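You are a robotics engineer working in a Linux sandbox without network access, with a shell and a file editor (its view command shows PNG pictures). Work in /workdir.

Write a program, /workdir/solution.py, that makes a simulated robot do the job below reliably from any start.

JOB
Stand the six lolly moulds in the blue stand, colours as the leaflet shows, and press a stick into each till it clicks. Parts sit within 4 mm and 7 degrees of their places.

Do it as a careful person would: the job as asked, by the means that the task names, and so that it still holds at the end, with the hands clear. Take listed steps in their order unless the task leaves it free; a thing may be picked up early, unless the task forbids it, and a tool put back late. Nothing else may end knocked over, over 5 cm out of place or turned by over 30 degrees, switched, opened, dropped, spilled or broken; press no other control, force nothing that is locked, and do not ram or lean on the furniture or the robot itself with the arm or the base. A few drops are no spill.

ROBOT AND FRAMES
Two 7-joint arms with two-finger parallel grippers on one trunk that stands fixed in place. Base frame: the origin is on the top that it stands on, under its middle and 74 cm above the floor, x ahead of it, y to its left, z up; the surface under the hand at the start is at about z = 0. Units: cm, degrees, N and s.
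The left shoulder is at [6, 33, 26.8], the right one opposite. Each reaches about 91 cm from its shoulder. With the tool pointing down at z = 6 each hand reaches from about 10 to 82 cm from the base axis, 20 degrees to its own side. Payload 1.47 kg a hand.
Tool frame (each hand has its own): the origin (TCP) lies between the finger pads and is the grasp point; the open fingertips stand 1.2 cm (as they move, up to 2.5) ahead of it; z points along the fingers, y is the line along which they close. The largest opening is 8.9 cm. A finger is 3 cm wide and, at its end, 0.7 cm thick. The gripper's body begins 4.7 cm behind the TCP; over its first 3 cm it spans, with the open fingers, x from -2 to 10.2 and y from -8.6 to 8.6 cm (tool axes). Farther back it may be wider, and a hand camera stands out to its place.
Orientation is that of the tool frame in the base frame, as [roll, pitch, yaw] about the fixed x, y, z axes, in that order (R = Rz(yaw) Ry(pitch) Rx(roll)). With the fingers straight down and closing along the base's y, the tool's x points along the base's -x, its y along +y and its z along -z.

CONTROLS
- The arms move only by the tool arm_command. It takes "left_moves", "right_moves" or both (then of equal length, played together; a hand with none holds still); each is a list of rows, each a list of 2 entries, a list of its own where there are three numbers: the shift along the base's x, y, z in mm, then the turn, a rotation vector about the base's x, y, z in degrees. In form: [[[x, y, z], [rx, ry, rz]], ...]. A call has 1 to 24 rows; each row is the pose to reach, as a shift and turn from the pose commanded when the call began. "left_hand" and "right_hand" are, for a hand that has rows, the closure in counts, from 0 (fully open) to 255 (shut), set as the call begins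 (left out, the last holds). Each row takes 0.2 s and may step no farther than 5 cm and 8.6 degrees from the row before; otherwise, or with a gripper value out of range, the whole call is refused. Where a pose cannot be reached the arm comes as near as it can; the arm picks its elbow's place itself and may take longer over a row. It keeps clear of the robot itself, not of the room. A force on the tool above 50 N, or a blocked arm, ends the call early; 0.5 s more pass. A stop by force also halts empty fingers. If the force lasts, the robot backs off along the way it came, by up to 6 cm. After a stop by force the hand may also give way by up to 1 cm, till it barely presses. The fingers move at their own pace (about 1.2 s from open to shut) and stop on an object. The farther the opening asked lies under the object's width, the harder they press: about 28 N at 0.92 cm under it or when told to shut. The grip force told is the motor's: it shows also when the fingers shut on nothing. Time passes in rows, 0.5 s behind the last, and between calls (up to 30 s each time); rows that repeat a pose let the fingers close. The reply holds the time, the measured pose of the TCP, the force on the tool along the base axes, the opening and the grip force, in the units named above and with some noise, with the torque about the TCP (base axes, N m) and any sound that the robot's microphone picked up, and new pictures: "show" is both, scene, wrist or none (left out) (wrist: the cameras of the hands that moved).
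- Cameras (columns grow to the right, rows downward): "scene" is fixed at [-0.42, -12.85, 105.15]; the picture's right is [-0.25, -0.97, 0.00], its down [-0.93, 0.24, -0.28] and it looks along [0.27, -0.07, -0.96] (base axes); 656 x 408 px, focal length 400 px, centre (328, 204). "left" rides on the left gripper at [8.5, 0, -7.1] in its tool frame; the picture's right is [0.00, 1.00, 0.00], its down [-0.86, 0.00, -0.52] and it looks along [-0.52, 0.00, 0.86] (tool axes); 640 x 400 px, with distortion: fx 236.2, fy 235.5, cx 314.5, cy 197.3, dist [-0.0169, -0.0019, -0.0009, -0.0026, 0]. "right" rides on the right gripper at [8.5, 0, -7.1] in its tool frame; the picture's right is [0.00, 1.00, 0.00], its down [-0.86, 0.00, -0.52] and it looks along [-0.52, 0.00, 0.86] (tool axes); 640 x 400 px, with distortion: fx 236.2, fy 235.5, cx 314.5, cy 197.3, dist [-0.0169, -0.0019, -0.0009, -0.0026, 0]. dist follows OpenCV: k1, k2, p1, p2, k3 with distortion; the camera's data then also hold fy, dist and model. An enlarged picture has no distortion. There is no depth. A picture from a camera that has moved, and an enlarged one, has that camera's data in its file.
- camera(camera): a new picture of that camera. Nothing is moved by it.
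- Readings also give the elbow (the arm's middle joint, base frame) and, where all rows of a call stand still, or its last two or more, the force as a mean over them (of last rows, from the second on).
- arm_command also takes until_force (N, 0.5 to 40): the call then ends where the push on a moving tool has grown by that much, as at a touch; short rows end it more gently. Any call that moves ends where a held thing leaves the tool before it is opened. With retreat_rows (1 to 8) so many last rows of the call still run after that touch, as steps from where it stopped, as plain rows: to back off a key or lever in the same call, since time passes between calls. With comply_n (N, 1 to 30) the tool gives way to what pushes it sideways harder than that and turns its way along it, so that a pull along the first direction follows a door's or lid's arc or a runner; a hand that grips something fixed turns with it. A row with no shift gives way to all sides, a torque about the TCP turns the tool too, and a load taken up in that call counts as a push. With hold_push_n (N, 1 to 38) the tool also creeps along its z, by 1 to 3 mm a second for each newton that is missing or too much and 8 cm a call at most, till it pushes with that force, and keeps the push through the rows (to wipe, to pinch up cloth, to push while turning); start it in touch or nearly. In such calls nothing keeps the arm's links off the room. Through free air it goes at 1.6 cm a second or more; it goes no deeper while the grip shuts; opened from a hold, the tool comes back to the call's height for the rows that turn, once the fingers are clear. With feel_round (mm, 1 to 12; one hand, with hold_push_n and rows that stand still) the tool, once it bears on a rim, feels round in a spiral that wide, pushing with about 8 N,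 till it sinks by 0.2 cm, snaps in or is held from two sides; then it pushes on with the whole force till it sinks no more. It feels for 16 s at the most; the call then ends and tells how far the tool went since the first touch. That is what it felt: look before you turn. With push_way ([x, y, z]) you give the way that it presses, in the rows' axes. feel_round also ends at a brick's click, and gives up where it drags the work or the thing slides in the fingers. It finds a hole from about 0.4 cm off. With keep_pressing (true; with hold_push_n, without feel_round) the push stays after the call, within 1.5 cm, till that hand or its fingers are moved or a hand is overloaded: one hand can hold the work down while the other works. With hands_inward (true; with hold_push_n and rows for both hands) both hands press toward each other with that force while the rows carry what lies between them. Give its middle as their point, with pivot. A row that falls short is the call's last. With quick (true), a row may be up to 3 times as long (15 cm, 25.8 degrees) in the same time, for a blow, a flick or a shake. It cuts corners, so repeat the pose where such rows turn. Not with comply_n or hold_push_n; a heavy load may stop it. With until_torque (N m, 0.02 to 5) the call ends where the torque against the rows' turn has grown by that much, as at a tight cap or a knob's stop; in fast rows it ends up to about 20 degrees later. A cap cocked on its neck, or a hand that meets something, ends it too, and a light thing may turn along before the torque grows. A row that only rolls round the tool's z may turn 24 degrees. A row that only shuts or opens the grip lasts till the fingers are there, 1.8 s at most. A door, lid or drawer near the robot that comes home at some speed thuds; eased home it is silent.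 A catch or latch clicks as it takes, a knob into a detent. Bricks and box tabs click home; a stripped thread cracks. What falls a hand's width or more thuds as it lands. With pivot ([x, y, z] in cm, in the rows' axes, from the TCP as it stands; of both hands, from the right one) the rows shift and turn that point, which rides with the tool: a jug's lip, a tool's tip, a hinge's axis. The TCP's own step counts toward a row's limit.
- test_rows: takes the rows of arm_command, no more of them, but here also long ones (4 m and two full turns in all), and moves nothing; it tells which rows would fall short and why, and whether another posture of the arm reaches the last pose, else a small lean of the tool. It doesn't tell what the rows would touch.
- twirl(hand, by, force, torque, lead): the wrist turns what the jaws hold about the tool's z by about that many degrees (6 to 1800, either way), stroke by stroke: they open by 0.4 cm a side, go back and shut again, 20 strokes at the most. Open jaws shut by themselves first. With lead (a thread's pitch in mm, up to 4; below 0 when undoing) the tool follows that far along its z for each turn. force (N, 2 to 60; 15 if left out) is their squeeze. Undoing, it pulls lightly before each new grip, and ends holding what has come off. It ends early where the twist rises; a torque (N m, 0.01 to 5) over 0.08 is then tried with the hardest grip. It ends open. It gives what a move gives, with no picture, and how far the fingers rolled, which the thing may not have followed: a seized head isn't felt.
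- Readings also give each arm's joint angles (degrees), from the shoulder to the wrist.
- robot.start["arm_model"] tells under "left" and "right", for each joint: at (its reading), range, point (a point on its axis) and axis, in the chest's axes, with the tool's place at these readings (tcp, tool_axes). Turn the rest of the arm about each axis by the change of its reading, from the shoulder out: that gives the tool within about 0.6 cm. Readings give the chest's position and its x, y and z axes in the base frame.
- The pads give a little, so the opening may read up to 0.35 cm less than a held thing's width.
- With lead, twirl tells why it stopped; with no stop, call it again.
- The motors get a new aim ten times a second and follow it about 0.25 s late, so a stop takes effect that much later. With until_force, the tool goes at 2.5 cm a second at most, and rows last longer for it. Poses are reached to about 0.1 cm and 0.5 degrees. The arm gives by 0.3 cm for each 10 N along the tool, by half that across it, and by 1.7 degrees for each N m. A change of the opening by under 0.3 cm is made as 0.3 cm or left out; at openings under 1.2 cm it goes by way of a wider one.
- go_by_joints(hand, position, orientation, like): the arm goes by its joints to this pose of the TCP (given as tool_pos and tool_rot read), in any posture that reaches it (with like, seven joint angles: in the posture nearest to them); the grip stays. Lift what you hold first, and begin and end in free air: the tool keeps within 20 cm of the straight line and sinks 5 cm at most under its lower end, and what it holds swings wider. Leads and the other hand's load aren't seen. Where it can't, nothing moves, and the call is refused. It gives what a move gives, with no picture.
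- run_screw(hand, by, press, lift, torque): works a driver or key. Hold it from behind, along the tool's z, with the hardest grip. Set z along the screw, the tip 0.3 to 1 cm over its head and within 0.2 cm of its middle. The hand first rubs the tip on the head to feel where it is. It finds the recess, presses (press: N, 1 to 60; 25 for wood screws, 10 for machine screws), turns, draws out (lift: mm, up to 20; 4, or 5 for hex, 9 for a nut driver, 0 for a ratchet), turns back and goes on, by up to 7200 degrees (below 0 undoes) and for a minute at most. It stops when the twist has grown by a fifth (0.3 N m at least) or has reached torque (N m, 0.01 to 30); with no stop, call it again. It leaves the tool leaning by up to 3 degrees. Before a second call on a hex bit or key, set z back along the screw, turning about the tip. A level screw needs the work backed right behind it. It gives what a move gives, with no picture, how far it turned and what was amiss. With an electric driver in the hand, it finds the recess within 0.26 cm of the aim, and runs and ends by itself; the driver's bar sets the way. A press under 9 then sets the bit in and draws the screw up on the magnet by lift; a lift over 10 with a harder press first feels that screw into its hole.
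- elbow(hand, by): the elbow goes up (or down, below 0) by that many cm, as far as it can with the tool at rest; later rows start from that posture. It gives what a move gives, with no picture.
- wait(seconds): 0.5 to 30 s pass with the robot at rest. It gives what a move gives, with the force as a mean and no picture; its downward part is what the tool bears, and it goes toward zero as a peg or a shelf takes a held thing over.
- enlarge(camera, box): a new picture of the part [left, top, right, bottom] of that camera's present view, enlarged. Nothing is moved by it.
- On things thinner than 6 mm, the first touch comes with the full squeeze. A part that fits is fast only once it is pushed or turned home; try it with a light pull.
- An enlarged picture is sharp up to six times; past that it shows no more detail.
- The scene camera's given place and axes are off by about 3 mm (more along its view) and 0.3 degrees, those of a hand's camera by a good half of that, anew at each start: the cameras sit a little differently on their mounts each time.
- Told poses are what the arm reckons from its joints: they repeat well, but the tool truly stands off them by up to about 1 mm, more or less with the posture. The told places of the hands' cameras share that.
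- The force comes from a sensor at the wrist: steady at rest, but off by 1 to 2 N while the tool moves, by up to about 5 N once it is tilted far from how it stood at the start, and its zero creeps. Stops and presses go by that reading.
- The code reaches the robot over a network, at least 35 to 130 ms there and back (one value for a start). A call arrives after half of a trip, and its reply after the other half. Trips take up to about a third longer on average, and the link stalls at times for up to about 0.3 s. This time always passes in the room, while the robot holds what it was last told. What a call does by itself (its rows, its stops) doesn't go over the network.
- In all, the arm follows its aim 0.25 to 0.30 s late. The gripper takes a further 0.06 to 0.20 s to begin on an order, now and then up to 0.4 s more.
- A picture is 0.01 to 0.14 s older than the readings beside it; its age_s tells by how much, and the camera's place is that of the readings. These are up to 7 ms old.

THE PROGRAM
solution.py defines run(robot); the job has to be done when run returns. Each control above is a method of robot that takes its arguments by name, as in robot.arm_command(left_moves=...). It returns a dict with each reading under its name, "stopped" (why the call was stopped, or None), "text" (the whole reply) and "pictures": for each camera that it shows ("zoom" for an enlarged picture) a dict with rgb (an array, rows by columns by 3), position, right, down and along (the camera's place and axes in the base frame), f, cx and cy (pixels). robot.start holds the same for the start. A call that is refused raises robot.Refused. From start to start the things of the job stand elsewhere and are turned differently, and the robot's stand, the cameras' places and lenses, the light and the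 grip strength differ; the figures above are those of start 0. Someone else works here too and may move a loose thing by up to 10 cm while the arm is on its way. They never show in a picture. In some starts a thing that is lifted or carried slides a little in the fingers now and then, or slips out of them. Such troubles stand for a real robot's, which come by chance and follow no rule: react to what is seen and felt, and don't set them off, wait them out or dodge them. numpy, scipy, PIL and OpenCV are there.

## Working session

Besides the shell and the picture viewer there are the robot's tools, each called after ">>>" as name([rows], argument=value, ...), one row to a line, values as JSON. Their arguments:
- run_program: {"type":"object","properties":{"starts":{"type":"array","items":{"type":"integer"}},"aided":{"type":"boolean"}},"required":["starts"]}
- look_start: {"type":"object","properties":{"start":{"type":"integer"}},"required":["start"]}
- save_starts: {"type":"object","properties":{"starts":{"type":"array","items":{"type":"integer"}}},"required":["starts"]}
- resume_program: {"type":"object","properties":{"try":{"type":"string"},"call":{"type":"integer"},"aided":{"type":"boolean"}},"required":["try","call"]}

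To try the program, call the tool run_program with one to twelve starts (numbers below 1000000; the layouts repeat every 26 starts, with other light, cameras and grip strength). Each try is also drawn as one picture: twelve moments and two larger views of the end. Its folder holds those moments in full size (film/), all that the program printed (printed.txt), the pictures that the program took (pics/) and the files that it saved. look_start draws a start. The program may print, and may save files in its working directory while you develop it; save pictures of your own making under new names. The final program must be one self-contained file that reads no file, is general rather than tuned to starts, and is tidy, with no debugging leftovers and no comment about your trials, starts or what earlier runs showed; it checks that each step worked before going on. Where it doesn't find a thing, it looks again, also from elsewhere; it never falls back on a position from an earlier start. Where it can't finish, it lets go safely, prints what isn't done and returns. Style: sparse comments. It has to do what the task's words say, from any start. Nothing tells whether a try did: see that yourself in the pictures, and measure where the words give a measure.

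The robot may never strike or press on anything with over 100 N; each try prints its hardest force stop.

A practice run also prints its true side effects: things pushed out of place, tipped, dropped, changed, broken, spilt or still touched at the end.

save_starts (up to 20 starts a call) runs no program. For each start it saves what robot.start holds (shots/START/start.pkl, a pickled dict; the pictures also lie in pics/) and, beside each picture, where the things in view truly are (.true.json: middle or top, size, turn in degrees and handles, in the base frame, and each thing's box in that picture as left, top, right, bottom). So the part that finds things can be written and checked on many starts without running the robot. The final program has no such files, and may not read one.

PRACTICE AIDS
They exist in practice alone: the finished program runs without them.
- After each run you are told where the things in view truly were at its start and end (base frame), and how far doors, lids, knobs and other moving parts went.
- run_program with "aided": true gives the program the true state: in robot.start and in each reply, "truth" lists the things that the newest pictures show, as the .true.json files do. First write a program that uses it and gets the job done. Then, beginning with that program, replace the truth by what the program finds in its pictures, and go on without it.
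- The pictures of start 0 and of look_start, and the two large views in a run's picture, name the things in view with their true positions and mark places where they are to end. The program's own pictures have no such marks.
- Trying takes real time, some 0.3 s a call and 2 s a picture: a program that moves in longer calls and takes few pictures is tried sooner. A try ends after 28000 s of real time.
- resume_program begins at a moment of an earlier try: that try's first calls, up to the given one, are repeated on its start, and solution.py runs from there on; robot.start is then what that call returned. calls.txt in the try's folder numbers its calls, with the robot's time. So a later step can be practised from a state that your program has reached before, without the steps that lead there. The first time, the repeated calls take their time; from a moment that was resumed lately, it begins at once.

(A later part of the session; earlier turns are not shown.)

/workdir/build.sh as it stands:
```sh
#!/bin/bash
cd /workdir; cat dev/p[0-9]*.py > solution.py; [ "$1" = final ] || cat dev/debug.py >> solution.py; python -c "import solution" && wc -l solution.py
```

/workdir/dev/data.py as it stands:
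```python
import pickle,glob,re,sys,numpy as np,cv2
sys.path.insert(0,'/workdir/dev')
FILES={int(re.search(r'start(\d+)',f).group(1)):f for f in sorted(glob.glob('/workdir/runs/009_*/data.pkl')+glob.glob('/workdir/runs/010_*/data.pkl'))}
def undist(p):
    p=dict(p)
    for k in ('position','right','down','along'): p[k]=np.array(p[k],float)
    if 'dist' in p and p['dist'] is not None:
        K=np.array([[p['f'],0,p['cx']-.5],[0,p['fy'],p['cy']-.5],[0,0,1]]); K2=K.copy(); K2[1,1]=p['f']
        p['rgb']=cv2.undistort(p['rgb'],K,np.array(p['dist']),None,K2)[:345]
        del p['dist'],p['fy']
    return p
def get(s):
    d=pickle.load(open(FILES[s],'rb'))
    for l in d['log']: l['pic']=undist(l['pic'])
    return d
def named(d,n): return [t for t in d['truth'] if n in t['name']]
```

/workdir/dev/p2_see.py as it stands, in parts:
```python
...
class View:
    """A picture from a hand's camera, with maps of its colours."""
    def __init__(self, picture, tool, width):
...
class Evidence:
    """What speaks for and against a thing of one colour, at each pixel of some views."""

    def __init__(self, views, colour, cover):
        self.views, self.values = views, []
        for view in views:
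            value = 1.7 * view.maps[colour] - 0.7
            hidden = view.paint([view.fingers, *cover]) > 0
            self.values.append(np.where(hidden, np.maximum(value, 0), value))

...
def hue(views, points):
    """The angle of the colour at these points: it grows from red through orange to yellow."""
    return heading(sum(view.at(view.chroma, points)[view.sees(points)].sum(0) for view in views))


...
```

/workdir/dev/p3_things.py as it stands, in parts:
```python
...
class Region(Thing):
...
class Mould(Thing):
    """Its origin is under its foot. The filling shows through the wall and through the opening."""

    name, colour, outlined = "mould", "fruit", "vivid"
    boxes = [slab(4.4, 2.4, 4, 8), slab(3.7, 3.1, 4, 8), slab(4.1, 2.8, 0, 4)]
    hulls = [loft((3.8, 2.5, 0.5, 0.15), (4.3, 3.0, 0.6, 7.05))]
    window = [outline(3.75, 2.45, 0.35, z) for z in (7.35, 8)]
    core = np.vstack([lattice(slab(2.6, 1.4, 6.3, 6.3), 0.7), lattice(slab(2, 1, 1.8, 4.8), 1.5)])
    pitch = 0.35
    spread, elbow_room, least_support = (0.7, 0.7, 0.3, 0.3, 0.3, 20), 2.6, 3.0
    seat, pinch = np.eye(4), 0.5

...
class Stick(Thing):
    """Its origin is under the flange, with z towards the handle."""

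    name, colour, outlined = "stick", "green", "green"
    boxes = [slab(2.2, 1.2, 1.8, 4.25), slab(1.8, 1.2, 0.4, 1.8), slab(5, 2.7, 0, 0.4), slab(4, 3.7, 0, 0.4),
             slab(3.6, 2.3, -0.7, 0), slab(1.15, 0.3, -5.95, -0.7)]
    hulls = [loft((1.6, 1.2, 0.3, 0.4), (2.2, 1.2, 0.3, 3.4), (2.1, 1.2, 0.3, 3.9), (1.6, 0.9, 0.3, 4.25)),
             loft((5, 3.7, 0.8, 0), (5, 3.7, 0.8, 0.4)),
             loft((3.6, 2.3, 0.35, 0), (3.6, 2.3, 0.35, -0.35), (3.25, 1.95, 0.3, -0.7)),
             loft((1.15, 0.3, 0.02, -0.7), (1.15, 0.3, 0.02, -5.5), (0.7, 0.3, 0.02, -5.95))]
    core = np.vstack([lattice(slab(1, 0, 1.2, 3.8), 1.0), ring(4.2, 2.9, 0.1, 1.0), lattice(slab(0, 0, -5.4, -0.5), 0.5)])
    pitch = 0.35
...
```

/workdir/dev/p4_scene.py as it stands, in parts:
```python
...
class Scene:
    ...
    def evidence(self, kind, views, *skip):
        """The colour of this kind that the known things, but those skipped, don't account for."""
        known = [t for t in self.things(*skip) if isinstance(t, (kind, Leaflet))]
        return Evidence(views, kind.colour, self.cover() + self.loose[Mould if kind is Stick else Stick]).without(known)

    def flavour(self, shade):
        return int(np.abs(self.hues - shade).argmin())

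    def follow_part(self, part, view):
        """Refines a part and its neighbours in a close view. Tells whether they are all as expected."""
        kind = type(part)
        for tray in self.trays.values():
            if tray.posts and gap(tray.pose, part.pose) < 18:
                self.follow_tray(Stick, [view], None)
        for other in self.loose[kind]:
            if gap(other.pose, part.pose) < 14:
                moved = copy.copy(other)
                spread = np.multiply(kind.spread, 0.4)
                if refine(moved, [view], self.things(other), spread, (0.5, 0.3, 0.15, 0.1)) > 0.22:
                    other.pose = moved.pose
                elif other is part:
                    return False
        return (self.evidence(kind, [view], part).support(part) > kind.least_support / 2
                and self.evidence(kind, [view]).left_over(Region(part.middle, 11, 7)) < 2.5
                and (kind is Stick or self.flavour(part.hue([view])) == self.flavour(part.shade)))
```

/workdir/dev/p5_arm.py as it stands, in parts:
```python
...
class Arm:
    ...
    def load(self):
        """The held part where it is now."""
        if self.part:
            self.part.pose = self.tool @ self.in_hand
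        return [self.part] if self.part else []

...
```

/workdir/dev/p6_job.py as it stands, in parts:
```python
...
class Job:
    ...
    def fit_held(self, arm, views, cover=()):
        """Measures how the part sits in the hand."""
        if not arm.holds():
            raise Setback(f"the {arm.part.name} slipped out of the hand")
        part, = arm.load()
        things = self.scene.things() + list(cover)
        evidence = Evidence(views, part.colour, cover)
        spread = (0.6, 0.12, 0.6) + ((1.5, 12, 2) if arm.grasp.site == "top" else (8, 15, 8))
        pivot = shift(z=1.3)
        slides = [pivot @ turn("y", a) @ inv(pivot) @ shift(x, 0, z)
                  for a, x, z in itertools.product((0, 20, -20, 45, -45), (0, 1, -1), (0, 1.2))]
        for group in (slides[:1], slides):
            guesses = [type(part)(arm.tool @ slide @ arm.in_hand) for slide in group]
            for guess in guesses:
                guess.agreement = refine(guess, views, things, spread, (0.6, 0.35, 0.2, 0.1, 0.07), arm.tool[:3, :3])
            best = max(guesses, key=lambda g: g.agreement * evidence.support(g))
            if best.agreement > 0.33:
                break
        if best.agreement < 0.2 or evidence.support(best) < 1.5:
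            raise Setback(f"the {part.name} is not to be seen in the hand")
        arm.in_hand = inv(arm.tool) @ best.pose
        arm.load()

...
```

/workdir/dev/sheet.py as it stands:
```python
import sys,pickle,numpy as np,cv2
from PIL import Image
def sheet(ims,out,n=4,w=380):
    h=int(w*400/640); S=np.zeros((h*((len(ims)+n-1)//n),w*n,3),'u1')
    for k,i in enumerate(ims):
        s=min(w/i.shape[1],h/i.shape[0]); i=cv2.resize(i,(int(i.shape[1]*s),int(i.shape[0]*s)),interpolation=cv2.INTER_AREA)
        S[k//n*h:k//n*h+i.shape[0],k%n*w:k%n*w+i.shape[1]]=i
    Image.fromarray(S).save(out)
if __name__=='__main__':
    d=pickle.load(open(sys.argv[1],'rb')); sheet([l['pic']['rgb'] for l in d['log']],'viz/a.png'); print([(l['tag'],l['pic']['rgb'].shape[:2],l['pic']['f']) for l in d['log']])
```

```bash
cd /workdir && sed -n 330,700p dev/p6_job.py; cat dev/debug.py; cat dev/lib.py
```

```text
    # ---- putting in place

    def aim_at(self, arm, k):
        """Hovers over seat k and returns the tool's pose that puts the held part there."""
        scene, part = self.scene, arm.part
        kind = type(part)
        for _ in range(4):
            seat = scene.seat(kind, k)
            tools = sorted((seat @ m @ inv(arm.in_hand) for m in (np.eye(4), HALF_TURN)),
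                           key=lambda m: arm.strain(m) + abs(arm.wrist_turn(m) - arm.wrist_turn(arm.aim)) / 400)
            cloud = self.obstacles()
            tools = [m for m in tools if clearance(m, hand_boxes(arm.grasp.opening), cloud[norm(cloud - seat[:3, 3], axis=1) > 0]) > -9]
            for tool in tools:
                if self.fits(arm, tool, k) and (path := self.route(arm, shift(z=12) @ tool, onward=[tool])):
                    break
            else:
                raise Setback(f"there is no way to put the {part.name} in")
            arm.follow(path)
            view = arm.look(np.vstack([scene.stand.cloud[::50], arm.load()[0].cloud[::20], apply(seat, corners(slab(8, 7, 0, 1)))]))
            self.fit_held(arm, [view])
            if not scene.follow_stand([view], [part]):
                arm.line(shift(z=10) @ arm.aim)
                if not scene.follow_stand([arm.look()], arm.load()):
                    raise Setback("the stand is not where it was")
                continue
            if gap(seat, scene.seat(kind, k)) > 1.5:
                continue
            seat = scene.seat(kind, k)
            if kind is Stick:
                mould = Mould(scene.seat(Mould, k))
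                things = [t for t in scene.things() if gap(t.pose, mould.pose) > 0.5] + [part]
                if refine(mould, [view], things, (0.15, 0.15, 0.1, 1, 1, 3), (0.3, 0.2, 0.1, 0.07)) < 0.2:
                    raise Setback("the mould is not to be seen in its socket")
                seat = mould.pose @ Stick.seat
            return nearer_flip(seat, part.pose) @ inv(arm.in_hand)
        raise Setback("the stand does not stay in place")

    def fits(self, arm, tool, k):
        near = [t for t in self.scene.things() if norm((t.pose - self.scene.seat(Mould, k))[:2, 3]) > 1]
        return clearance(tool, hand_boxes(arm.grasp.opening), np.vstack([t.cloud for t in near])) > 0.3

    def set_mould(self, arm, k):
        for _ in range(3):
            goal = self.aim_at(arm, k)
            above = shift(z=arm.aim[2, 3] - goal[2, 3]) @ goal
            arm.follow(straight(arm.aim, above, 1.0) + straight(above, shift(z=9) @ goal, 1.5))
            if not arm.line(shift(z=0.6) @ goal, 0.45, until_force=6):
                arm.line(shift(z=-0.5) @ goal, 0.1, until_force=4, loaded=True)
            if abs(arm.tool[2, 3] - goal[2, 3]) > 0.3:
                self.look_at_hand(arm)
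            if arm.holds() and gap(arm.load()[0].pose, self.scene.seat(Mould, k)) < 0.45:
                self.release(arm, 9)
                return
            arm.line(above, 1.5)
        raise Setback("the mould does not go into its socket")

    def set_stick(self, arm, k):
        for _ in range(3):
            goal = self.aim_at(arm, k)
            above = shift(z=arm.aim[2, 3] - goal[2, 3]) @ goal
            arm.follow(straight(arm.aim, above, 1.0) + straight(above, shift(z=7.5) @ goal, 1.5))
            if not arm.line(shift(z=0.85) @ goal, 0.4, until_force=5):
                arm.line(shift(z=-0.3) @ goal, 0.07, until_force=4, loaded=True)
            if "snap" not in arm.sounds and arm.tool[2, 3] - goal[2, 3] > 0.6:
                self.look_at_hand(arm)
                goal[2, 3] = (self.scene.seat(Stick, k) @ inv(arm.in_hand))[2, 3]
            if arm.tool[2, 3] - goal[2, 3] <= 0.6 and self.press(arm):
                self.release(arm, 9)
                return
            arm.line(above, 1.5)
        raise Setback("the stick does not click home")

    def press(self, arm):
        for force in (12, 25, 38):
            if "snap" in arm.sounds or not arm.holds():
                break
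            arm.line(shift(z=-2.0) @ arm.aim, 0.1, until_force=force, loaded=True)
        return "snap" in arm.sounds

    def put_down(self, arm):
        """Sets what the hand holds on a bare patch of the table."""
        part, cloud = arm.part, self.obstacles()
        tool = inv(arm.in_hand) if isinstance(part, Mould) else DOWN
        tool = pose(tool[:3, :3])
        drop = max(-apply(tool @ arm.in_hand, np.vstack(part.hulls))[:, 2].min(), fingertip(arm.width))
        low = cloud[cloud[:, 2] < 20][::5, :2]
        options = []
        for x, y, yaw in itertools.product(range(14, 50, 4), range(-30, 31, 4), (0, 90, 180, 270)):
            goal = flat(x, y, yaw, drop) @ tool
            room = norm(low - (x, y), axis=1).min()
            options.append((max(9 - room, 0) + arm.strain(goal) + max(a.radius(goal) for a in self.arms) / 20, goal))
        for _, goal in sorted(options, key=lambda o: o[0])[:12]:
            if self.travel(arm, [shift(z=13) @ goal]):
                break
        arm.line(shift(z=drop + 2 - arm.aim[2, 3]) @ arm.aim, 0.6, until_force=5) or \
            arm.line(shift(z=-3) @ arm.aim, 0.15, until_force=3, loaded=True)
        self.leads[type(part)].append(arm.load()[0].middle)
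        self.stale.add(type(part))
        self.release(arm, 12)

    # ---- the whole

    def do_step(self, kind, k):
        scene = self.scene
        if kind in self.stale:
            self.search(kind)
        parts = [p for p in scene.loose[kind] if kind is Stick or scene.flavour(p.shade) == self.flavours[k]]
        if not parts:
            raise Setback(f"no {kind.name} for this place is to be seen")
        seat = scene.seat(kind, k)
        arm = self.pick(parts, seat)
        if kind is Stick:
            if arm.grasp.site != "top":
                self.look_at_hand(arm)
            for _ in range(7):
                if arm.grasp.site == "top" and arm.radius(seat) < 62:
                    break
                to_top = self.other(arm).radius(seat) < 62 and next(takes(inv(arm.in_hand), arm.width, True), None)
                arm = self.hand_over(arm, bool(to_top))
            else:
                raise Setback("the stick does not come to sit well in the hand")
            self.set_stick(arm, k)
        elif arm.radius(seat) < 62:
            self.set_mould(arm, k)
        else:
            self.put_down(arm)
            return
        scene.done[kind].add(k)

    def let_go(self):
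        for arm in self.arms:
            if arm.holds():
                self.park(self.other(arm))
                self.put_down(arm)
            elif arm.part:
                self.leads[type(arm.part)].append(arm.load()[0].middle)
                arm.part = None

    def work(self):
        self.survey()
        setbacks = 0
        while self.todo() and setbacks < 12:
            kind, k = self.todo()[0]
            try:
                self.do_step(kind, k)
            except Setback as setback:
                print(f"Trying again: {setback}.")
                setbacks += 1
                self.stale.add(kind)
                self.let_go()
        for arm in self.arms:
            self.park(arm)


def takes(held, width, to_top):
    """Yields the grasps, best first, that a hand at this pose on a stick leaves free for the other hand."""
    def spread(a, b):
        return np.degrees(np.arccos(np.clip(a[:3, 2] @ b[:3, 2], -1, 1)))

    cloud, tops = Hand(held, width + 1.7).cloud, Stick.grasps()[:2]
    top_clouds = [Hand(top.pose, top.opening).cloud for top in tops]
    options = [(g.cost + abs(spread(g.pose, held) - 95) / 40, g) for g in Stick.grasps()
               if (g.site == "top") == to_top and g.site != "handle" and np.array_equal(g.pose, g.settled)
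               and 58 < spread(g.pose, held) < 128 and (to_top or 70 < spread(g.pose, tops[0].pose) < 122)]

    def surcharge(grasp):
        boxes = hand_boxes(grasp.opening)
        room = clearance(grasp.pose, boxes, cloud, 2.0)
        if room > 0.3 and not to_top:
            room = min(room, max(clearance(grasp.pose, boxes, c, 2.0) for c in top_clouds))
        return max(1.5 - room, 0) if room > 0.3 else np.inf

    return cheapest(options, surcharge)


def run(robot):
    job = Job(robot)
    try:
        job.work()
    except Setback as setback:
        print(f"Giving up: {setback}.")
    for kind, k in job.todo():
        print(f"Not done: the {kind.name} in the {('back', 'front')[k // 3]} row, {('left', 'middle', 'right')[k % 3]}.")


# ---- development logging
import pickle as _pk, time as _tm, traceback as _tb
np.set_printoptions(precision=2, suppress=True, linewidth=200)
_LOG = []
def _f(m): return '(%.2f %.2f %.2f y%.0f t%.1f)' % (*m[:3, 3], heading(m[:3, 0]), tilt(m))
def _wrap(owner, name, after):
    get, put = (owner.get, owner.__setitem__) if isinstance(owner, dict) else (lambda n: getattr(owner, n), lambda n, v: setattr(owner, n, v))
    fn = get(name)
    def w(*a, **k):
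        r = fn(*a, **k); after(r, *a, **k); return r
    put(name, w)
class _Spy:
    def __init__(s, r): s.r, s.n, s.start, s.Refused, s.truth, s.pics = r, 0, r.start, r.Refused, [], 0
    def __getattr__(s, name):
        def call(**k):
            r = getattr(s.r, name)(**k); s.n += 1
            if name == 'enlarge': s.truth = r.get('truth', []); s.pics += 1
            if name == 'test_rows' and 'short' in r['text']: print('   #%d' % s.n, r['text'][:150])
            if name == 'arm_command':
                h = 'left' if 'left_moves' in k else 'right'
                heard = [l for l in r['text'].splitlines() if l.startswith('heard')]
                if r['stopped'] or heard: print('   #%d' % s.n, h, 'uf', k.get('until_force'), str(r['stopped'])[:90], heard, r[h + '_tool_pos'], r[h + '_contact_force'], 'w', r[h + '_width'])
            return r
        return call
def _true(part):
    c = apply(part.pose, (0, 0, -.85) if isinstance(part, Stick) else (0, 0, 4))
    T = [t for t in _S.truth if t['name'].endswith('lolly ' + part.name)]
    if not T: return ''
    t = min(T, key=lambda t: norm(c - t['centre'])); return 'err %s t%.1f' % (c - t['centre'], tilt(part.pose) - t['tilt'])
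def _look(v, arm, points=None):
    _LOG.append(dict(n=_S.n, pic=dict(rgb=np.uint8(v.rgb), f=v.focal, cx=v.centre[0] + .5, cy=v.centre[1] + .5, position=v.eye, right=v.axes[:, 0], down=v.axes[:, 1], along=v.axes[:, 2]),
                     tool=v.tool, width=arm.width, hand=arm.name, truth=_S.truth, things=[(type(t).__name__, t.pose.copy()) for t in _J.scene.things()],
                     arms=[(a.tool, a.width, a.part and type(a.part).__name__, a.in_hand) for a in _J.arms]))
_wrap(Arm, 'look', _look)
_Q = []
_wrap(globals(), 'refine', lambda r, t, *a, **k: _Q.append('%s%.2f' % (type(t).__name__[:2], r)))
def _q():
    s = ' '.join(_Q[-6:]); _Q.clear(); return s
_wrap(Scene, 'find_parts', lambda r, s, kind, v, area: (_Q.clear(), print('#%d found' % _S.n, kind.name, area, *['\n     %s s%.1f q%.2f %s' % (_f(p.pose), p.support, p.agreement, p.shade or '') for p in s.loose[kind]])))
_wrap(Scene, 'follow_part', lambda r, s, p, v: print('#%d follow' % _S.n, p.name, r, _f(p.pose), _true(p), 'sup %.1f left %.1f' % (s.evidence(type(p), [v], p).support(p), s.evidence(type(p), [v]).left_over(Region(p.middle, 11, 7))), _q()))
_wrap(Scene, 'follow_stand', lambda r, s, *a: print('#%d stand' % _S.n, r, _f(s.stand.pose), _q()))
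_wrap(Job, 'fit_held', lambda r, j, arm, *a: print('#%d held' % _S.n, arm.name, arm.grasp.site, 'd', (arm.in_hand @ arm.grasp.settled)[:3, 3], Rotation.from_matrix((arm.in_hand @ arm.grasp.settled)[:3, :3]).as_rotvec(degrees=True).round(1), _true(arm.part), len(_Q), _q()))
_wrap(Job, 'close_on', lambda r, j, arm, p, g, b: print('#%d closed' % _S.n, arm.name, g.site, g.width, 'open', g.opening, 'cost %.2f' % g.cost, 'room %.2f' % j.room(p, g, j.obstacles(p)), 'w', arm.width, _f(arm.tool), 'j7', arm.readings[arm.name + '_joint angles'][6], 'wt %.0f' % arm.wrist_turn(arm.tool), 'F', arm.readings[arm.name + '_contact_force']))
_wrap(Job, 'aim_at', lambda r, j, arm, k: print('#%d aim' % _S.n, k, _f(r), _q()))
_wrap(Job, 'do_step', lambda r, j, kind, k: print('#%d ======== done' % _S.n, kind.name, k, 'clock', j.arms[0].readings['clock']))
_init = Job.__init__
def _i(j, robot):
    global _J; _J = j; _init(j, robot)
Job.__init__ = _i
_run = run
def run(robot):
    global _S; _S = _Spy(robot); t = _tm.process_time()
    import io, contextlib
    out = io.StringIO()
    with contextlib.redirect_stdout(out):
        try: _run(_S)
        except Exception: print('CRASH', _tb.format_exc())
    open('log.txt', 'w').write(out.getvalue())
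    print(*[l[:110] for l in out.getvalue().splitlines() if l.startswith(('Try', 'Giv', 'Not', 'CRASH'))][:6], 'cpu %.0f pics %d' % (_tm.process_time() - t, _S.pics), sep='\n')
    for l in _LOG: l['pic']['rgb'] = cv2.imencode('.jpg', l['pic']['rgb'][..., ::-1], [cv2.IMWRITE_JPEG_QUALITY, 98, cv2.IMWRITE_JPEG_SAMPLING_FACTOR, cv2.IMWRITE_JPEG_SAMPLING_FACTOR_444])[1]
    _pk.dump(_LOG, open('log.pkl', 'wb'))
import glob,sys,os
sys.path.insert(0,'/workdir/dev')
for _f in sorted(glob.glob('/workdir/dev/p[0-9]*.py')):
    exec(compile(open(_f).read(),_f,'exec'))
from data import *
from sheet import sheet
from PIL import Image
import time
def views(d,*tags):
    if 'mount' not in d: d['mount']={h:mount_error([View(l['pic'],l['tool'],l['width']) for l in d['log'] if l['tag']=='far' and l['hand']==h]) for h in ('left','right')}
    return [View(l['pic'],l['tool'],l['width']).corrected(d['mount'][l['hand']]) for l in d['log'] if l['tag'] in tags]
def draw(v,things,occ=(),k=1,col=(255,0,0)):
    im=cv2.resize(np.uint8(v.rgb),None,fx=k,fy=k,interpolation=cv2.INTER_CUBIC)
    for t in things:
        p=np.vstack([e[0] for e in t.edges(v)]); p=p[v.sees(p,[o for o in occ if o is not t or t.loops])]
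        for u in (v.project(p)+.5)*k-.5: cv2.circle(im,tuple(np.int32(np.rint(u*8))),6,col,-1,shift=3)
    return im
def crop(v,im,pt,r,k=1):
    u=(v.project(np.array(pt))+.5)*k; r=r*v.scale(np.array(pt))*k
    return cv2.getRectSubPix(im,(int(3.2*r),int(2*r)),tuple(map(float,u)))
def xyyaw(m): return np.round([*m[:3,3],heading(m[:3,0]),tilt(m)],2)
np.set_printoptions(precision=2,suppress=True,linewidth=160)
```

```bash
cd /workdir && ./build.sh
```

```text
1546 solution.py
```

>>> run_program(starts=[1], aided=true)

```text
start 1: the program ran to its end; ended at 802 s after 561 calls; force stops 0; side effects: none; picture: runs/012_start1/film.png
truly, at the start (base frame, cm): lolly stand middle [35.3, -30.3, 1.8], turned 28.0 degrees; carrot lolly mould middle [43.8, -1.9, 4.5], turned 92.0 degrees; mango lolly mould middle [40.4, -10.7, 4.5], turned -95.0 degrees; berry lolly mould middle [44.0, 6.1, 4.5], turned -100.0 degrees; carrot lolly mould middle [35.5, -6.8, 4.5], turned -125.0 degrees; mango lolly mould middle [37.3, 5.3, 4.5], turned -31.0 degrees; berry lolly mould middle [27.8, -2.9, 4.5], turned 42.0 degrees; lolly stick middle [42.1, -46.1, 2.6], turned -164.0 degrees; lolly stick middle [29.6, -67.0, 2.6], turned 14.0 degrees; lolly stick middle [37.5, -63.6, 2.6], turned -49.0 degrees; lolly stick middle [33.6, -48.0, 2.6], turned 45.0 degrees; lolly stick middle [30.8, -56.5, 6.0], turned -90.0 degrees; lolly stick middle [22.8, -46.5, 2.1], turned -116.0 degrees; white mould tray middle [36.0, -2.9, 0.7], turned -95.0 degrees; smoothie lollies leaflet middle [60.9, -29.0, 13.3], turned -92.0 degrees
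truly, at the end (base frame, cm): lolly stand middle [35.3, -30.3, 1.8], turned 28.0 degrees; carrot lolly mould middle [43.3, -30.1, 4.8], turned -152.0 degrees; mango lolly mould middle [40.4, -10.7, 4.5], turned -95.0 degrees; berry lolly mould middle [44.0, 6.1, 4.5], turned -100.0 degrees; carrot lolly mould middle [35.5, -6.8, 4.5], turned -125.0 degrees; mango lolly mould middle [37.3, 5.3, 4.5], turned -31.0 degrees; berry lolly mould middle [27.8, -2.9, 4.5], turned 42.0 degrees; lolly stick middle [42.1, -46.1, 2.6], turned -164.0 degrees; lolly stick middle [29.6, -67.0, 2.6], turned 14.0 degrees; lolly stick middle [37.5, -63.6, 2.6], turned -49.0 degrees; lolly stick middle [33.6, -48.0, 2.6], turned 45.0 degrees; lolly stick middle [30.8, -56.5, 6.0], turned -90.0 degrees; lolly stick middle [22.8, -46.5, 2.1], turned -116.0 degrees; white stick tray middle [35.8, -56.5, 3.1], turned -90.0 degrees
Trying again: the mould no longer lies as it did.
Trying again: the mould no longer lies as it did.
Trying again: the mould no longer lies as it did.
Trying again: the mould no longer lies as it did.
Trying again: the mould no longer lies as it did.
Trying again: the mould no longer lies as it did.
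cpu 144 pics 159
```

```bash
cd /workdir && ls runs/012_start1; cat runs/012_start1/log.txt | head -80
```

```text
calls.txt
film
film.png
log.pkl
log.txt
pics
printed.txt
solution.py
#36 found mould [ 15.4  56.8 -24.4  18.8] 
     (44.06 6.11 0.62 y81 t0.1) s13.6 q0.48 -17.37053 
     (27.78 -2.92 0.51 y42 t0.0) s12.2 q0.43 -16.878105 
     (35.58 -6.74 0.59 y55 t0.3) s10.8 q0.43 56.170475 
     (43.77 -1.85 0.61 y93 t0.1) s10.1 q0.44 53.34061 
     (40.41 -10.69 0.60 y85 t0.0) s4.3 q0.47 79.02786 
     (37.43 5.33 0.41 y149 t0.1) s4.0 q0.42 77.13802
#50 found stick [ 10.   55.  -80.2 -28. ] 
     (36.94 -64.14 2.45 y-49 t108.7) s21.6 q0.51  
     (41.89 -45.36 2.48 y-163 t105.0) s18.9 q0.52  
     (22.09 -46.17 1.95 y-116 t109.2) s20.1 q0.54  
     (30.89 -56.49 6.94 y90 t0.8) s17.7 q0.57  
     (34.26 -48.60 2.44 y45 t108.8) s19.7 q0.53  
     (29.84 -67.82 2.47 y14 t107.1) s18.6 q0.50 
   #51 right hand would fall short: row 14, 15, 16, 17, 18, 19, 20, 21 (row 14: joint 7 at its end (1 is at the shoulder); short by 1.3 cm and 122.0 degrees;
   #52 right hand would fall short: row 15, 16, 17, 18, 19, 20, 21, 22 (row 15: joint 7 at its end (1 is at the shoulder); short by 1.2 cm and 118.0 degrees;
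   #53 right hand would fall short: row 14, 15, 16, 17, 18, 19, 20, 21 (row 14: joint 7 at its end (1 is at the shoulder); short by 1.3 cm and 121.0 degrees;
   #54 right hand would fall short: row 14, 15, 16, 17, 18, 19, 20, 21 (row 14: joint 7 at its end (1 is at the shoulder); short by 1.3 cm and 121.0 degrees;
#58 follow mould True (43.75 -1.83 0.58 y93 t0.1) err [-0.05  0.07  0.08] t0.1 sup 10.9 left 0.0 Mo0.51 Mo0.33 Mo0.53 Mo0.44 Mo0.57
#61 closed right top 3.1 open 4.9 cost 0.00 room 1.00 w 3.04 (43.72 -1.84 8.54 y-87 t179.9) j7 104.4 wt -127 F [0.3, -0.2, 0.1]
#65 held right top d [ 0.04 -0.01  0.04] [0.3 0.  0.2] err [0.07 0.03 0.04] t-0.7 1 Mo0.58
#65 stand True (35.35 -30.27 0.02 y-152 t0.1) St0.62
#65 aim 0 (43.37 -30.10 8.85 y28 t179.8) 
   #68 right uf 4 stopped in row 9 (right hand): the force on the tool changed by as much as was asked; the  [] [43.45, -30.13, 8.84] [0.2, -0.7, 0.1] w 3.04
#70 ======== done mould 0 clock 121.7
#73 follow mould False (35.41 -6.65 0.57 y50 t0.3) err [-0.1   0.14  0.07] t0.3 sup -0.9 left 0.0 Mo0.37 Mo0.32 Mo0.54 Mo0.50
Trying again: the mould no longer lies as it did.
#82 found mould [ 15.72  56.03 -22.71  18.08] 
     (44.07 6.15 0.58 y80 t0.1) s13.6 q0.50 -17.229815 
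     (27.82 -2.92 0.53 y41 t0.2) s12.4 q0.43 -17.2659 
     (35.57 -6.75 0.58 y55 t0.1) s10.6 q0.46 56.033802 
     (40.41 -10.70 0.55 y85 t0.1) s4.5 q0.50 78.79 
     (37.42 5.29 0.47 y149 t0.1) s3.0 q0.44 76.885506
#86 follow mould False (35.46 -6.66 0.59 y49 t0.0) err [-0.05  0.14  0.09] t0.0 sup -1.9 left 0.0 Mo0.36 Mo0.32 Mo0.55 Mo0.49
Trying again: the mould no longer lies as it did.
#95 found mould [ 15.79  56.07 -22.71  18.15] 
     (44.04 6.17 0.58 y80 t0.1) s13.5 q0.51 -17.269327 
     (27.79 -2.92 0.47 y41 t0.0) s12.5 q0.44 -17.308706 
     (35.53 -6.75 0.57 y54 t0.0) s10.5 q0.45 56.028187 
     (40.38 -10.68 0.55 y85 t0.1) s4.6 q0.50 78.829025
#119 found mould [ 14.2  56.2 -22.6  23. ] 
     (44.09 6.18 0.53 y80 t0.1) s12.7 q0.50 -17.212236 
     (27.84 -2.89 0.52 y40 t0.1) s13.3 q0.46 -17.715523 
     (35.56 -6.75 0.55 y54 t0.0) s9.5 q0.47 56.99217 
     (40.40 -10.67 0.53 y85 t0.1) s4.2 q0.51 78.75196
   #125 right hand would fall short: row 16, 17 (row 16: the arm would meet the robot's body; short by 1.0 cm and 103.0 degrees; another posture of the arm re
   #126 right hand would fall short: row 16, 17 (row 16: the arm would meet the robot's body; short by 1.0 cm and 103.0 degrees; another posture of the arm re
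#144 found mould [ 15.4  58.  -23.2  21.8] 
     (27.79 -2.93 0.52 y41 t0.1) s13.3 q0.44 -17.466301 
     (44.06 6.19 0.65 y80 t0.1) s12.3 q0.48 -17.26792 
     (35.54 -6.77 0.55 y55 t0.1) s10.1 q0.45 56.622643 
     (40.39 -10.67 0.58 y85 t0.1) s4.3 q0.49 78.93993
#148 follow mould False (35.46 -6.67 0.56 y51 t0.1) err [-0.05  0.12  0.06] t0.1 sup -1.7 left 0.0 Mo0.38 Mo0.32 Mo0.56
Trying again: the mould no longer lies as it did.
#157 found mould [ 15.77  56.06 -22.72  18.2 ] 
     (44.07 6.17 0.54 y80 t0.1) s13.6 q0.51 -17.31013 
     (27.80 -2.92 0.50 y41 t0.1) s12.5 q0.43 -17.284273 
     (35.54 -6.75 0.54 y55 t0.1) s10.5 q0.46 56.166843 
     (40.39 -10.70 0.53 y85 t0.1) s4.6 q0.50 78.83769 
     (37.40 5.30 0.45 y-31 t0.1) s3.0 q0.44 76.86275
#161 follow mould False (35.44 -6.65 0.56 y50 t0.0) err [-0.06  0.15  0.06] t0.0 sup -2.0 left 0.0 Mo0.38 Mo0.33 Mo0.56 Mo0.51
Trying again: the mould no longer lies as it did.
#170 found mould [ 15.77  56.06 -22.7   18.16] 
     (44.06 6.19 0.65 y80 t0.1) s13.5 q0.50 -17.3508 
     (27.82 -2.91 0.41 y41 t0.0) s12.5 q0.42 -17.355812 
     (35.55 -6.74 0.59 y55 t0.1) s10.5 q0.44 56.26683 
     (40.39 -10.67 0.58 y85 t0.1) s4.4 q0.49 78.79409
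#194 found mould [ 14.2  56.2 -23.2  23. ] 
     (27.79 -2.93 0.50 y42 t0.1) s13.5 q0.45 -17.69476 
     (44.07 6.19 0.66 y80 t0.1) s12.8 q0.49 -17.322353 
     (35.56 -6.76 0.58 y54 t0.0) s9.5 q0.44 57.28142 
     (40.39 -10.69 0.55 y85 t0.1) s4.2 q0.49 78.91038
   #200 right hand would fall short: row 16, 17 (row 16: the arm would meet the robot's body; short by 1.0 cm and 103.0 degrees; another posture of the arm re
   #201 right hand would fall short: row 16, 17 (row 16: the arm would meet the robot's body; short by 1.0 cm and 103.0 degrees; another posture of the arm re
#219 found mould [ 15.4  58.  -23.2  21.8] 
     (44.07 6.20 0.54 y80 t0.0) s12.5 q0.48 -17.309616 
     (27.83 -2.91 0.57 y40 t0.1) s13.2 q0.44 -17.57011 
     (35.56 -6.75 0.53 y55 t0.1) s10.2 q0.45 56.85737 
     (40.40 -10.66 0.54 y85 t0.1) s4.3 q0.48 78.97302
#223 follow mould False (35.46 -6.72 0.51 y55 t0.1) err [-0.04  0.08  0.01] t0.1 sup -1.7 left 0.0 Mo0.36 Mo0.32 Mo0.55
```

View /workdir/runs/012_start1/film.png

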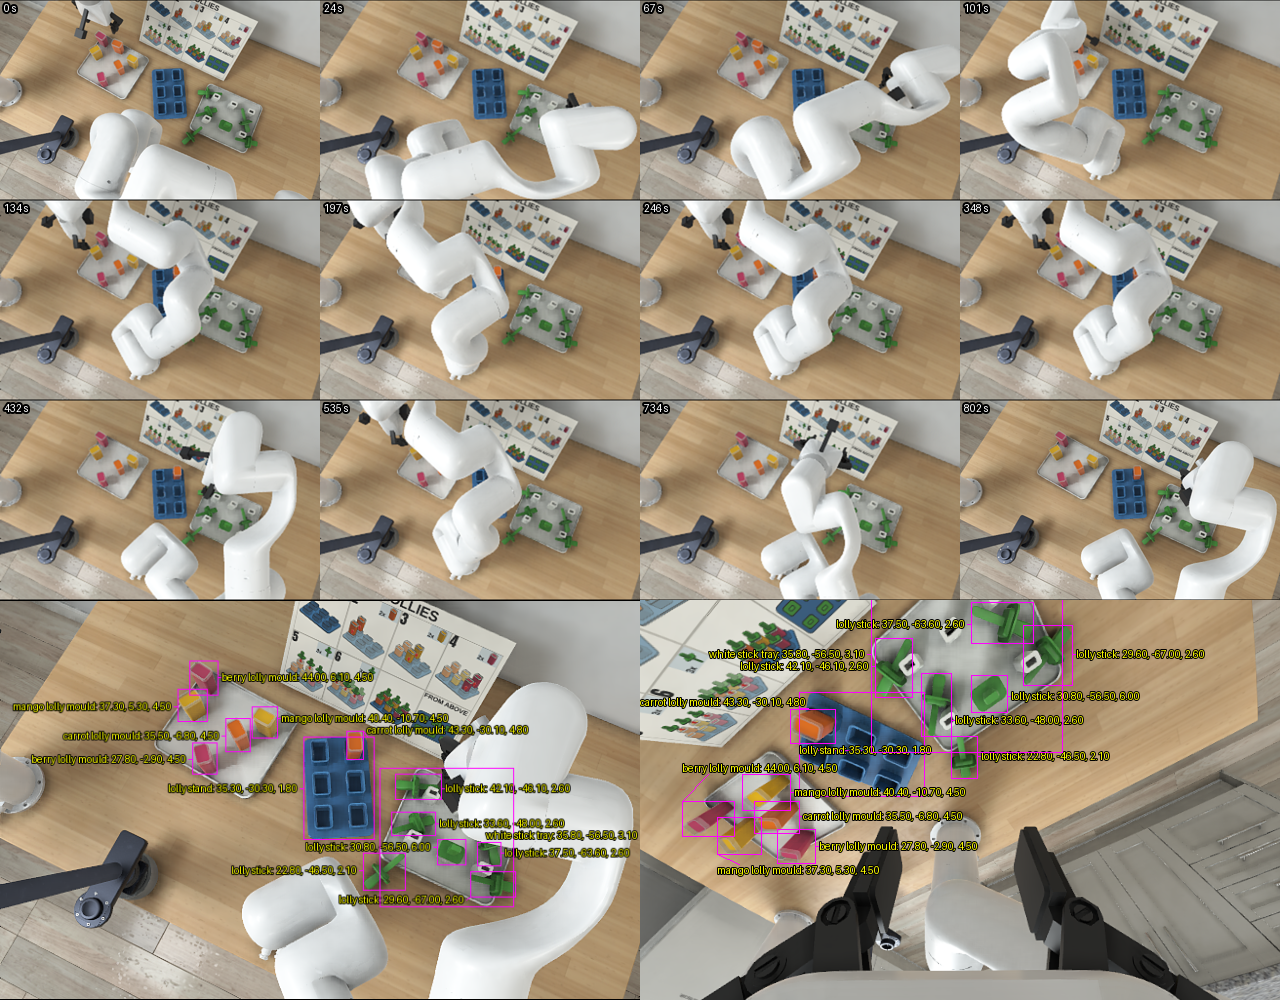

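```bash
cd /workdir && cat >> dev/lib.py <<'E'
import pickle
def runlog(d):
    L=pickle.load(open(glob.glob('/workdir/runs/'+d+'*/log.pkl')[0] if '_start' not in d else '/workdir/runs/'+d+'/log.pkl','rb'))
    return {l['n']:l for l in L}
def V(l):
    p=dict(l['pic']); p['rgb']=cv2.imdecode(p['rgb'],1)[...,::-1]
    return View(p,l['tool'],l['width'])
def things_of(l): return [globals()[n](m) for n,m in l['things']]
def held_of(l): return [globals()[p](t@ih) for t,w,p,ih in l['arms'] if p]
def grey(m): return np.uint8(np.repeat(np.clip(m,0,1)[...,None]*255,3,2))
def save(ims,name,cols=2,w=640):
    ims=[cv2.resize(i,(w,int(w*i.shape[0]/i.shape[1])),interpolation=cv2.INTER_AREA) for i in ims]
    h=max(i.shape[0] for i in ims); rows=(len(ims)+cols-1)//cols
    S=np.zeros((rows*h,cols*w,3),np.uint8)
    for k,i in enumerate(ims): S[k//cols*h:k//cols*h+i.shape[0],k%cols*w:k%cols*w+w]=i
    Image.fromarray(S).save('/workdir/viz/'+name+'.png')
E
cat > /tmp/a.py <<'E'
exec(open('/workdir/dev/lib.py').read())
L=runlog('012_start1'); print(list(L)[:30])
ims=[]
for n in (33,65,73):
    v=V(L[n]); print(v.size); ims+=[np.uint8(v.rgb),grey(v.maps['fruit'])]
save(ims,'a',2,560)
E
python /tmp/a.py
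```

```text
[6, 9, 15, 18, 21, 24, 27, 30, 33, 36, 39, 43, 46, 50, 58, 65, 73, 76, 79, 82, 86, 89, 92, 95, 101, 104, 107, 110, 113, 116]
[640 397]
[640 397]
[640 397]
```

View /workdir/viz/a.png

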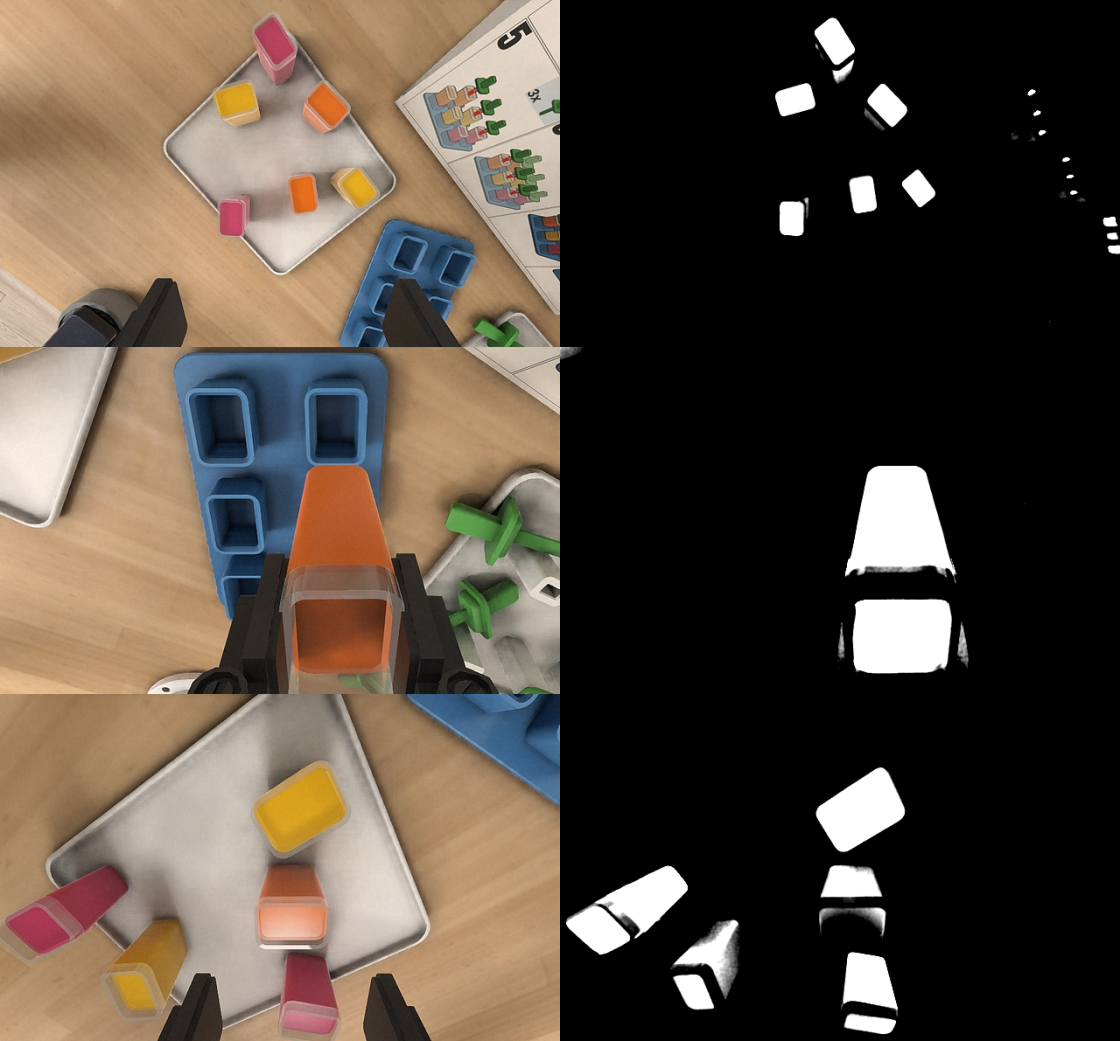

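```bash
cd /workdir && sed -n 44,60p runs/012_start1/calls.txt | cut -c1-420; python - <<'E'
import pickle
s=pickle.load(open('shots/0/start.pkl','rb'))
for h in ('left','right'):
    print(h,{k:v for k,v in s['arm_model'][h].items()})
E
```

```text
44 68.4 s test_rows
45 70.2 s arm_command
46 70.3 s enlarge
47 70.5 s test_rows
48 75.3 s arm_command
49 76.2 s arm_command
50 76.3 s enlarge
51 89.7 s test_rows
52 89.8 s test_rows
53 90.0 s test_rows
54 90.1 s test_rows
55 90.2 s test_rows
56 95.2 s arm_command
57 96.1 s arm_command
58 96.2 s enlarge
59 97.4 s arm_command
60 101.5 s arm_command
left {'at': [43.3, 1.71, 4.2, 101.07, -0.13, 77.2, -132.46], 'range': [[-175.0, 175.0], [-116.0, 118.0], [-175.0, 175.0], [-3.0, 181.0], [-175.0, 175.0], [-95.0, 178.0], [-175.0, 175.0]], 'point': [[6.0, 33.0, 0.0], [6.0, 33.0, 0.0], [6.64, 32.4, 29.29], [10.18, 28.53, 29.13], [33.91, 2.64, 29.11], [33.91, 2.64, 29.11], [39.04, -2.97, 19.42]], 'axis': [[0.0, 0.0, -1.0], [0.6858, 0.7278, 0.0], [-0.0218, 0.0205, -0.9996], [0.7372, 0.6756, -0.0022], [-0.6585, 0.7193, 0.2212], [0.7376, 0.6753, 0.0], [-0.0003, 0.0002, 1.0]], 'slides': [False, False, False, False, False, False, False], 'tcp': [39.05, -2.97, 4.44], 'tool_axes': [[-1.0, -0.0003, -0.0003], [-0.0003, 1.0, -0.0002], [0.0003, -0.0002, -1.0]]}
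right {'at': [-86.99, -14.9, -1.64, 123.93, -0.46, 70.96, 91.56], 'range': [[-175.0, 175.0], [-116.0, 118.0], [-175.0, 175.0], [-3.0, 181.0], [-175.0, 175.0], [-95.0, 178.0], [-175.0, 175.0]], 'point': [[6.0, -33.0, 0.0], [6.0, -33.0, 0.0], [5.6, -25.48, 28.32], [5.72, -30.55, 29.67], [6.61, -65.44, 25.82], [6.61, -65.44, 25.82], [6.82, -73.04, 16.13]], 'axis': [[0.0, 0.0, 1.0], [0.9986, 0.0524, 0.0], [-0.0135, 0.2568, 0.9664], [0.9997, 0.0248, 0.0074], [0.0258, -0.945, -0.3261], [0.9996, 0.0274, -0.0003], [-0.0003, -0.0001, -1.0]], 'slides': [False, False, False, False, False, False, False], 'tcp': [6.82, -73.04, 1.15], 'tool_axes': [[-1.0, -0.0002, 0.0003], [-0.0002, 1.0, -0.0001], [-0.0003, -0.0001, -1.0]]}
```

```bash
cd /workdir && python - <<'E'
import re
s=open('dev/debug.py').read()
s=s.replace("""            if name == 'test_rows' and 'short' in r['text']: print('   #%d' % s.n, r['text'][:150])""","""            if name == 'test_rows' and 'short' in r['text']: print('   #%d' % s.n, re.sub(r'(, \\d+)+ ', '.. ', r['text'])[:130]); _M.append('#%d %s %s' % (s.n, r['text'], np.array(list(k.values())[0]).round().tolist()))""")
s=s.replace("""                heard = [l""","""                _M.append('#%d %s %d %s %s j%s el%s w%s F%s' % (s.n, h, len(k[h + '_moves']), r[h + '_tool_pos'], r[h + '_tool_rot'], [round(a) for a in r[h + '_joint angles']], [round(a) for a in r[h + '_elbow']], r[h + '_width'], r[h + '_contact_force']))
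                heard = [l""")
s=s.replace("_LOG = []","import re\n_LOG, _M = [], []")
s=s.replace("    open('log.txt', 'w').write(out.getvalue())","    open('log.txt', 'w').write(out.getvalue()); open('moves.txt', 'w').write('\\n'.join(_M))")
open('dev/debug.py','w').write(s)

s=open('dev/p2_see.py').read()
s=s.replace('''    def __init__(self, views, colour, cover):
        self.views, self.values = views, []
        for view in views:
            value = 1.7 * view.maps[colour] - 0.7
''','''    def __init__(self, views, kind, cover):
        self.views, self.values = views, []
        for view in views:
            value = (1 + kind.opacity) * view.maps[kind.colour] - kind.opacity
''')
open('dev/p2_see.py','w').write(s)
s=open('dev/p3_things.py').read()
s=s.replace('''name, colour, outlined = "mould", "fruit", "vivid"''','''name, colour, outlined, opacity = "mould", "fruit", "vivid", 0.15''')
s=s.replace('''name, colour, outlined = "stick", "green", "green"''','''name, colour, outlined, opacity = "stick", "green", "green", 0.7''')
open('dev/p3_things.py','w').write(s)
s=open('dev/p4_scene.py').read()
s=s.replace("Evidence(views, kind.colour,","Evidence(views, kind,")
s=s.replace('''Region(part.middle, 11, 7)) < 2.5
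                and (kind is Stick or self.flavour(part.hue([view])) == self.flavour(part.shade)))''','''Region(part.middle, 11, 7)) < 2.5)''')
open('dev/p4_scene.py','w').write(s)
s=open('dev/p6_job.py').read()
s=s.replace("Evidence(views, part.colour, cover)","Evidence(views, type(part), cover)")
s=s.replace("setbacks < 12","setbacks < 3")
open('dev/p6_job.py','w').write(s)
E
./build.sh
```

```text
1547 solution.py
```

>>> run_program(starts=[1], aided=true)

```text
start 1: the program ran to its end; ended at 223 s after 130 calls; force stops 0; side effects: none; picture: runs/013_start1/film.png
truly, at the start (base frame, cm): lolly stand middle [35.3, -30.3, 1.8], turned 28.0 degrees; carrot lolly mould middle [43.8, -1.9, 4.5], turned 92.0 degrees; mango lolly mould middle [40.4, -10.7, 4.5], turned -95.0 degrees; berry lolly mould middle [44.0, 6.1, 4.5], turned -100.0 degrees; carrot lolly mould middle [35.5, -6.8, 4.5], turned -125.0 degrees; mango lolly mould middle [37.3, 5.3, 4.5], turned -31.0 degrees; berry lolly mould middle [27.8, -2.9, 4.5], turned 42.0 degrees; lolly stick middle [42.1, -46.1, 2.6], turned -164.0 degrees; lolly stick middle [29.6, -67.0, 2.6], turned 14.0 degrees; lolly stick middle [37.5, -63.6, 2.6], turned -49.0 degrees; lolly stick middle [33.6, -48.0, 2.6], turned 45.0 degrees; lolly stick middle [30.8, -56.5, 6.0], turned -90.0 degrees; lolly stick middle [22.8, -46.5, 2.1], turned -116.0 degrees; white mould tray middle [36.0, -2.9, 0.7], turned -95.0 degrees; smoothie lollies leaflet middle [60.9, -29.0, 13.3], turned -92.0 degrees
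truly, at the end (base frame, cm): lolly stand middle [35.3, -30.3, 1.8], turned 28.0 degrees; carrot lolly mould middle [43.4, -30.1, 4.8], turned 28.0 degrees; mango lolly mould middle [37.0, -33.5, 4.8], turned -151.0 degrees; berry lolly mould middle [44.0, 6.1, 4.5], turned -100.0 degrees; carrot lolly mould middle [40.0, -23.7, 4.8], turned -152.0 degrees; mango lolly mould middle [37.3, 5.3, 4.5], turned -31.0 degrees; berry lolly mould middle [27.8, -2.9, 4.5], turned 42.0 degrees; lolly stick middle [42.1, -46.1, 2.6], turned -164.0 degrees; lolly stick middle [29.6, -67.0, 2.6], turned 14.0 degrees; lolly stick middle [37.5, -63.6, 2.6], turned -49.0 degrees; lolly stick middle [33.6, -48.0, 2.6], turned 45.0 degrees; lolly stick middle [30.8, -56.5, 6.0], turned -90.0 degrees; lolly stick middle [22.8, -46.5, 2.1], turned -116.0 degrees; white stick tray middle [35.8, -56.5, 3.1], turned -90.0 degrees
Trying again: the mould no longer lies as it did.
Trying again: the mould no longer lies as it did.
Trying again: the mould no longer lies as it did.
Not done: the mould in the front row, middle.
Not done: the mould in the back row, right.
Not done: the mould in the front row, right.
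cpu 27 pics 29
```

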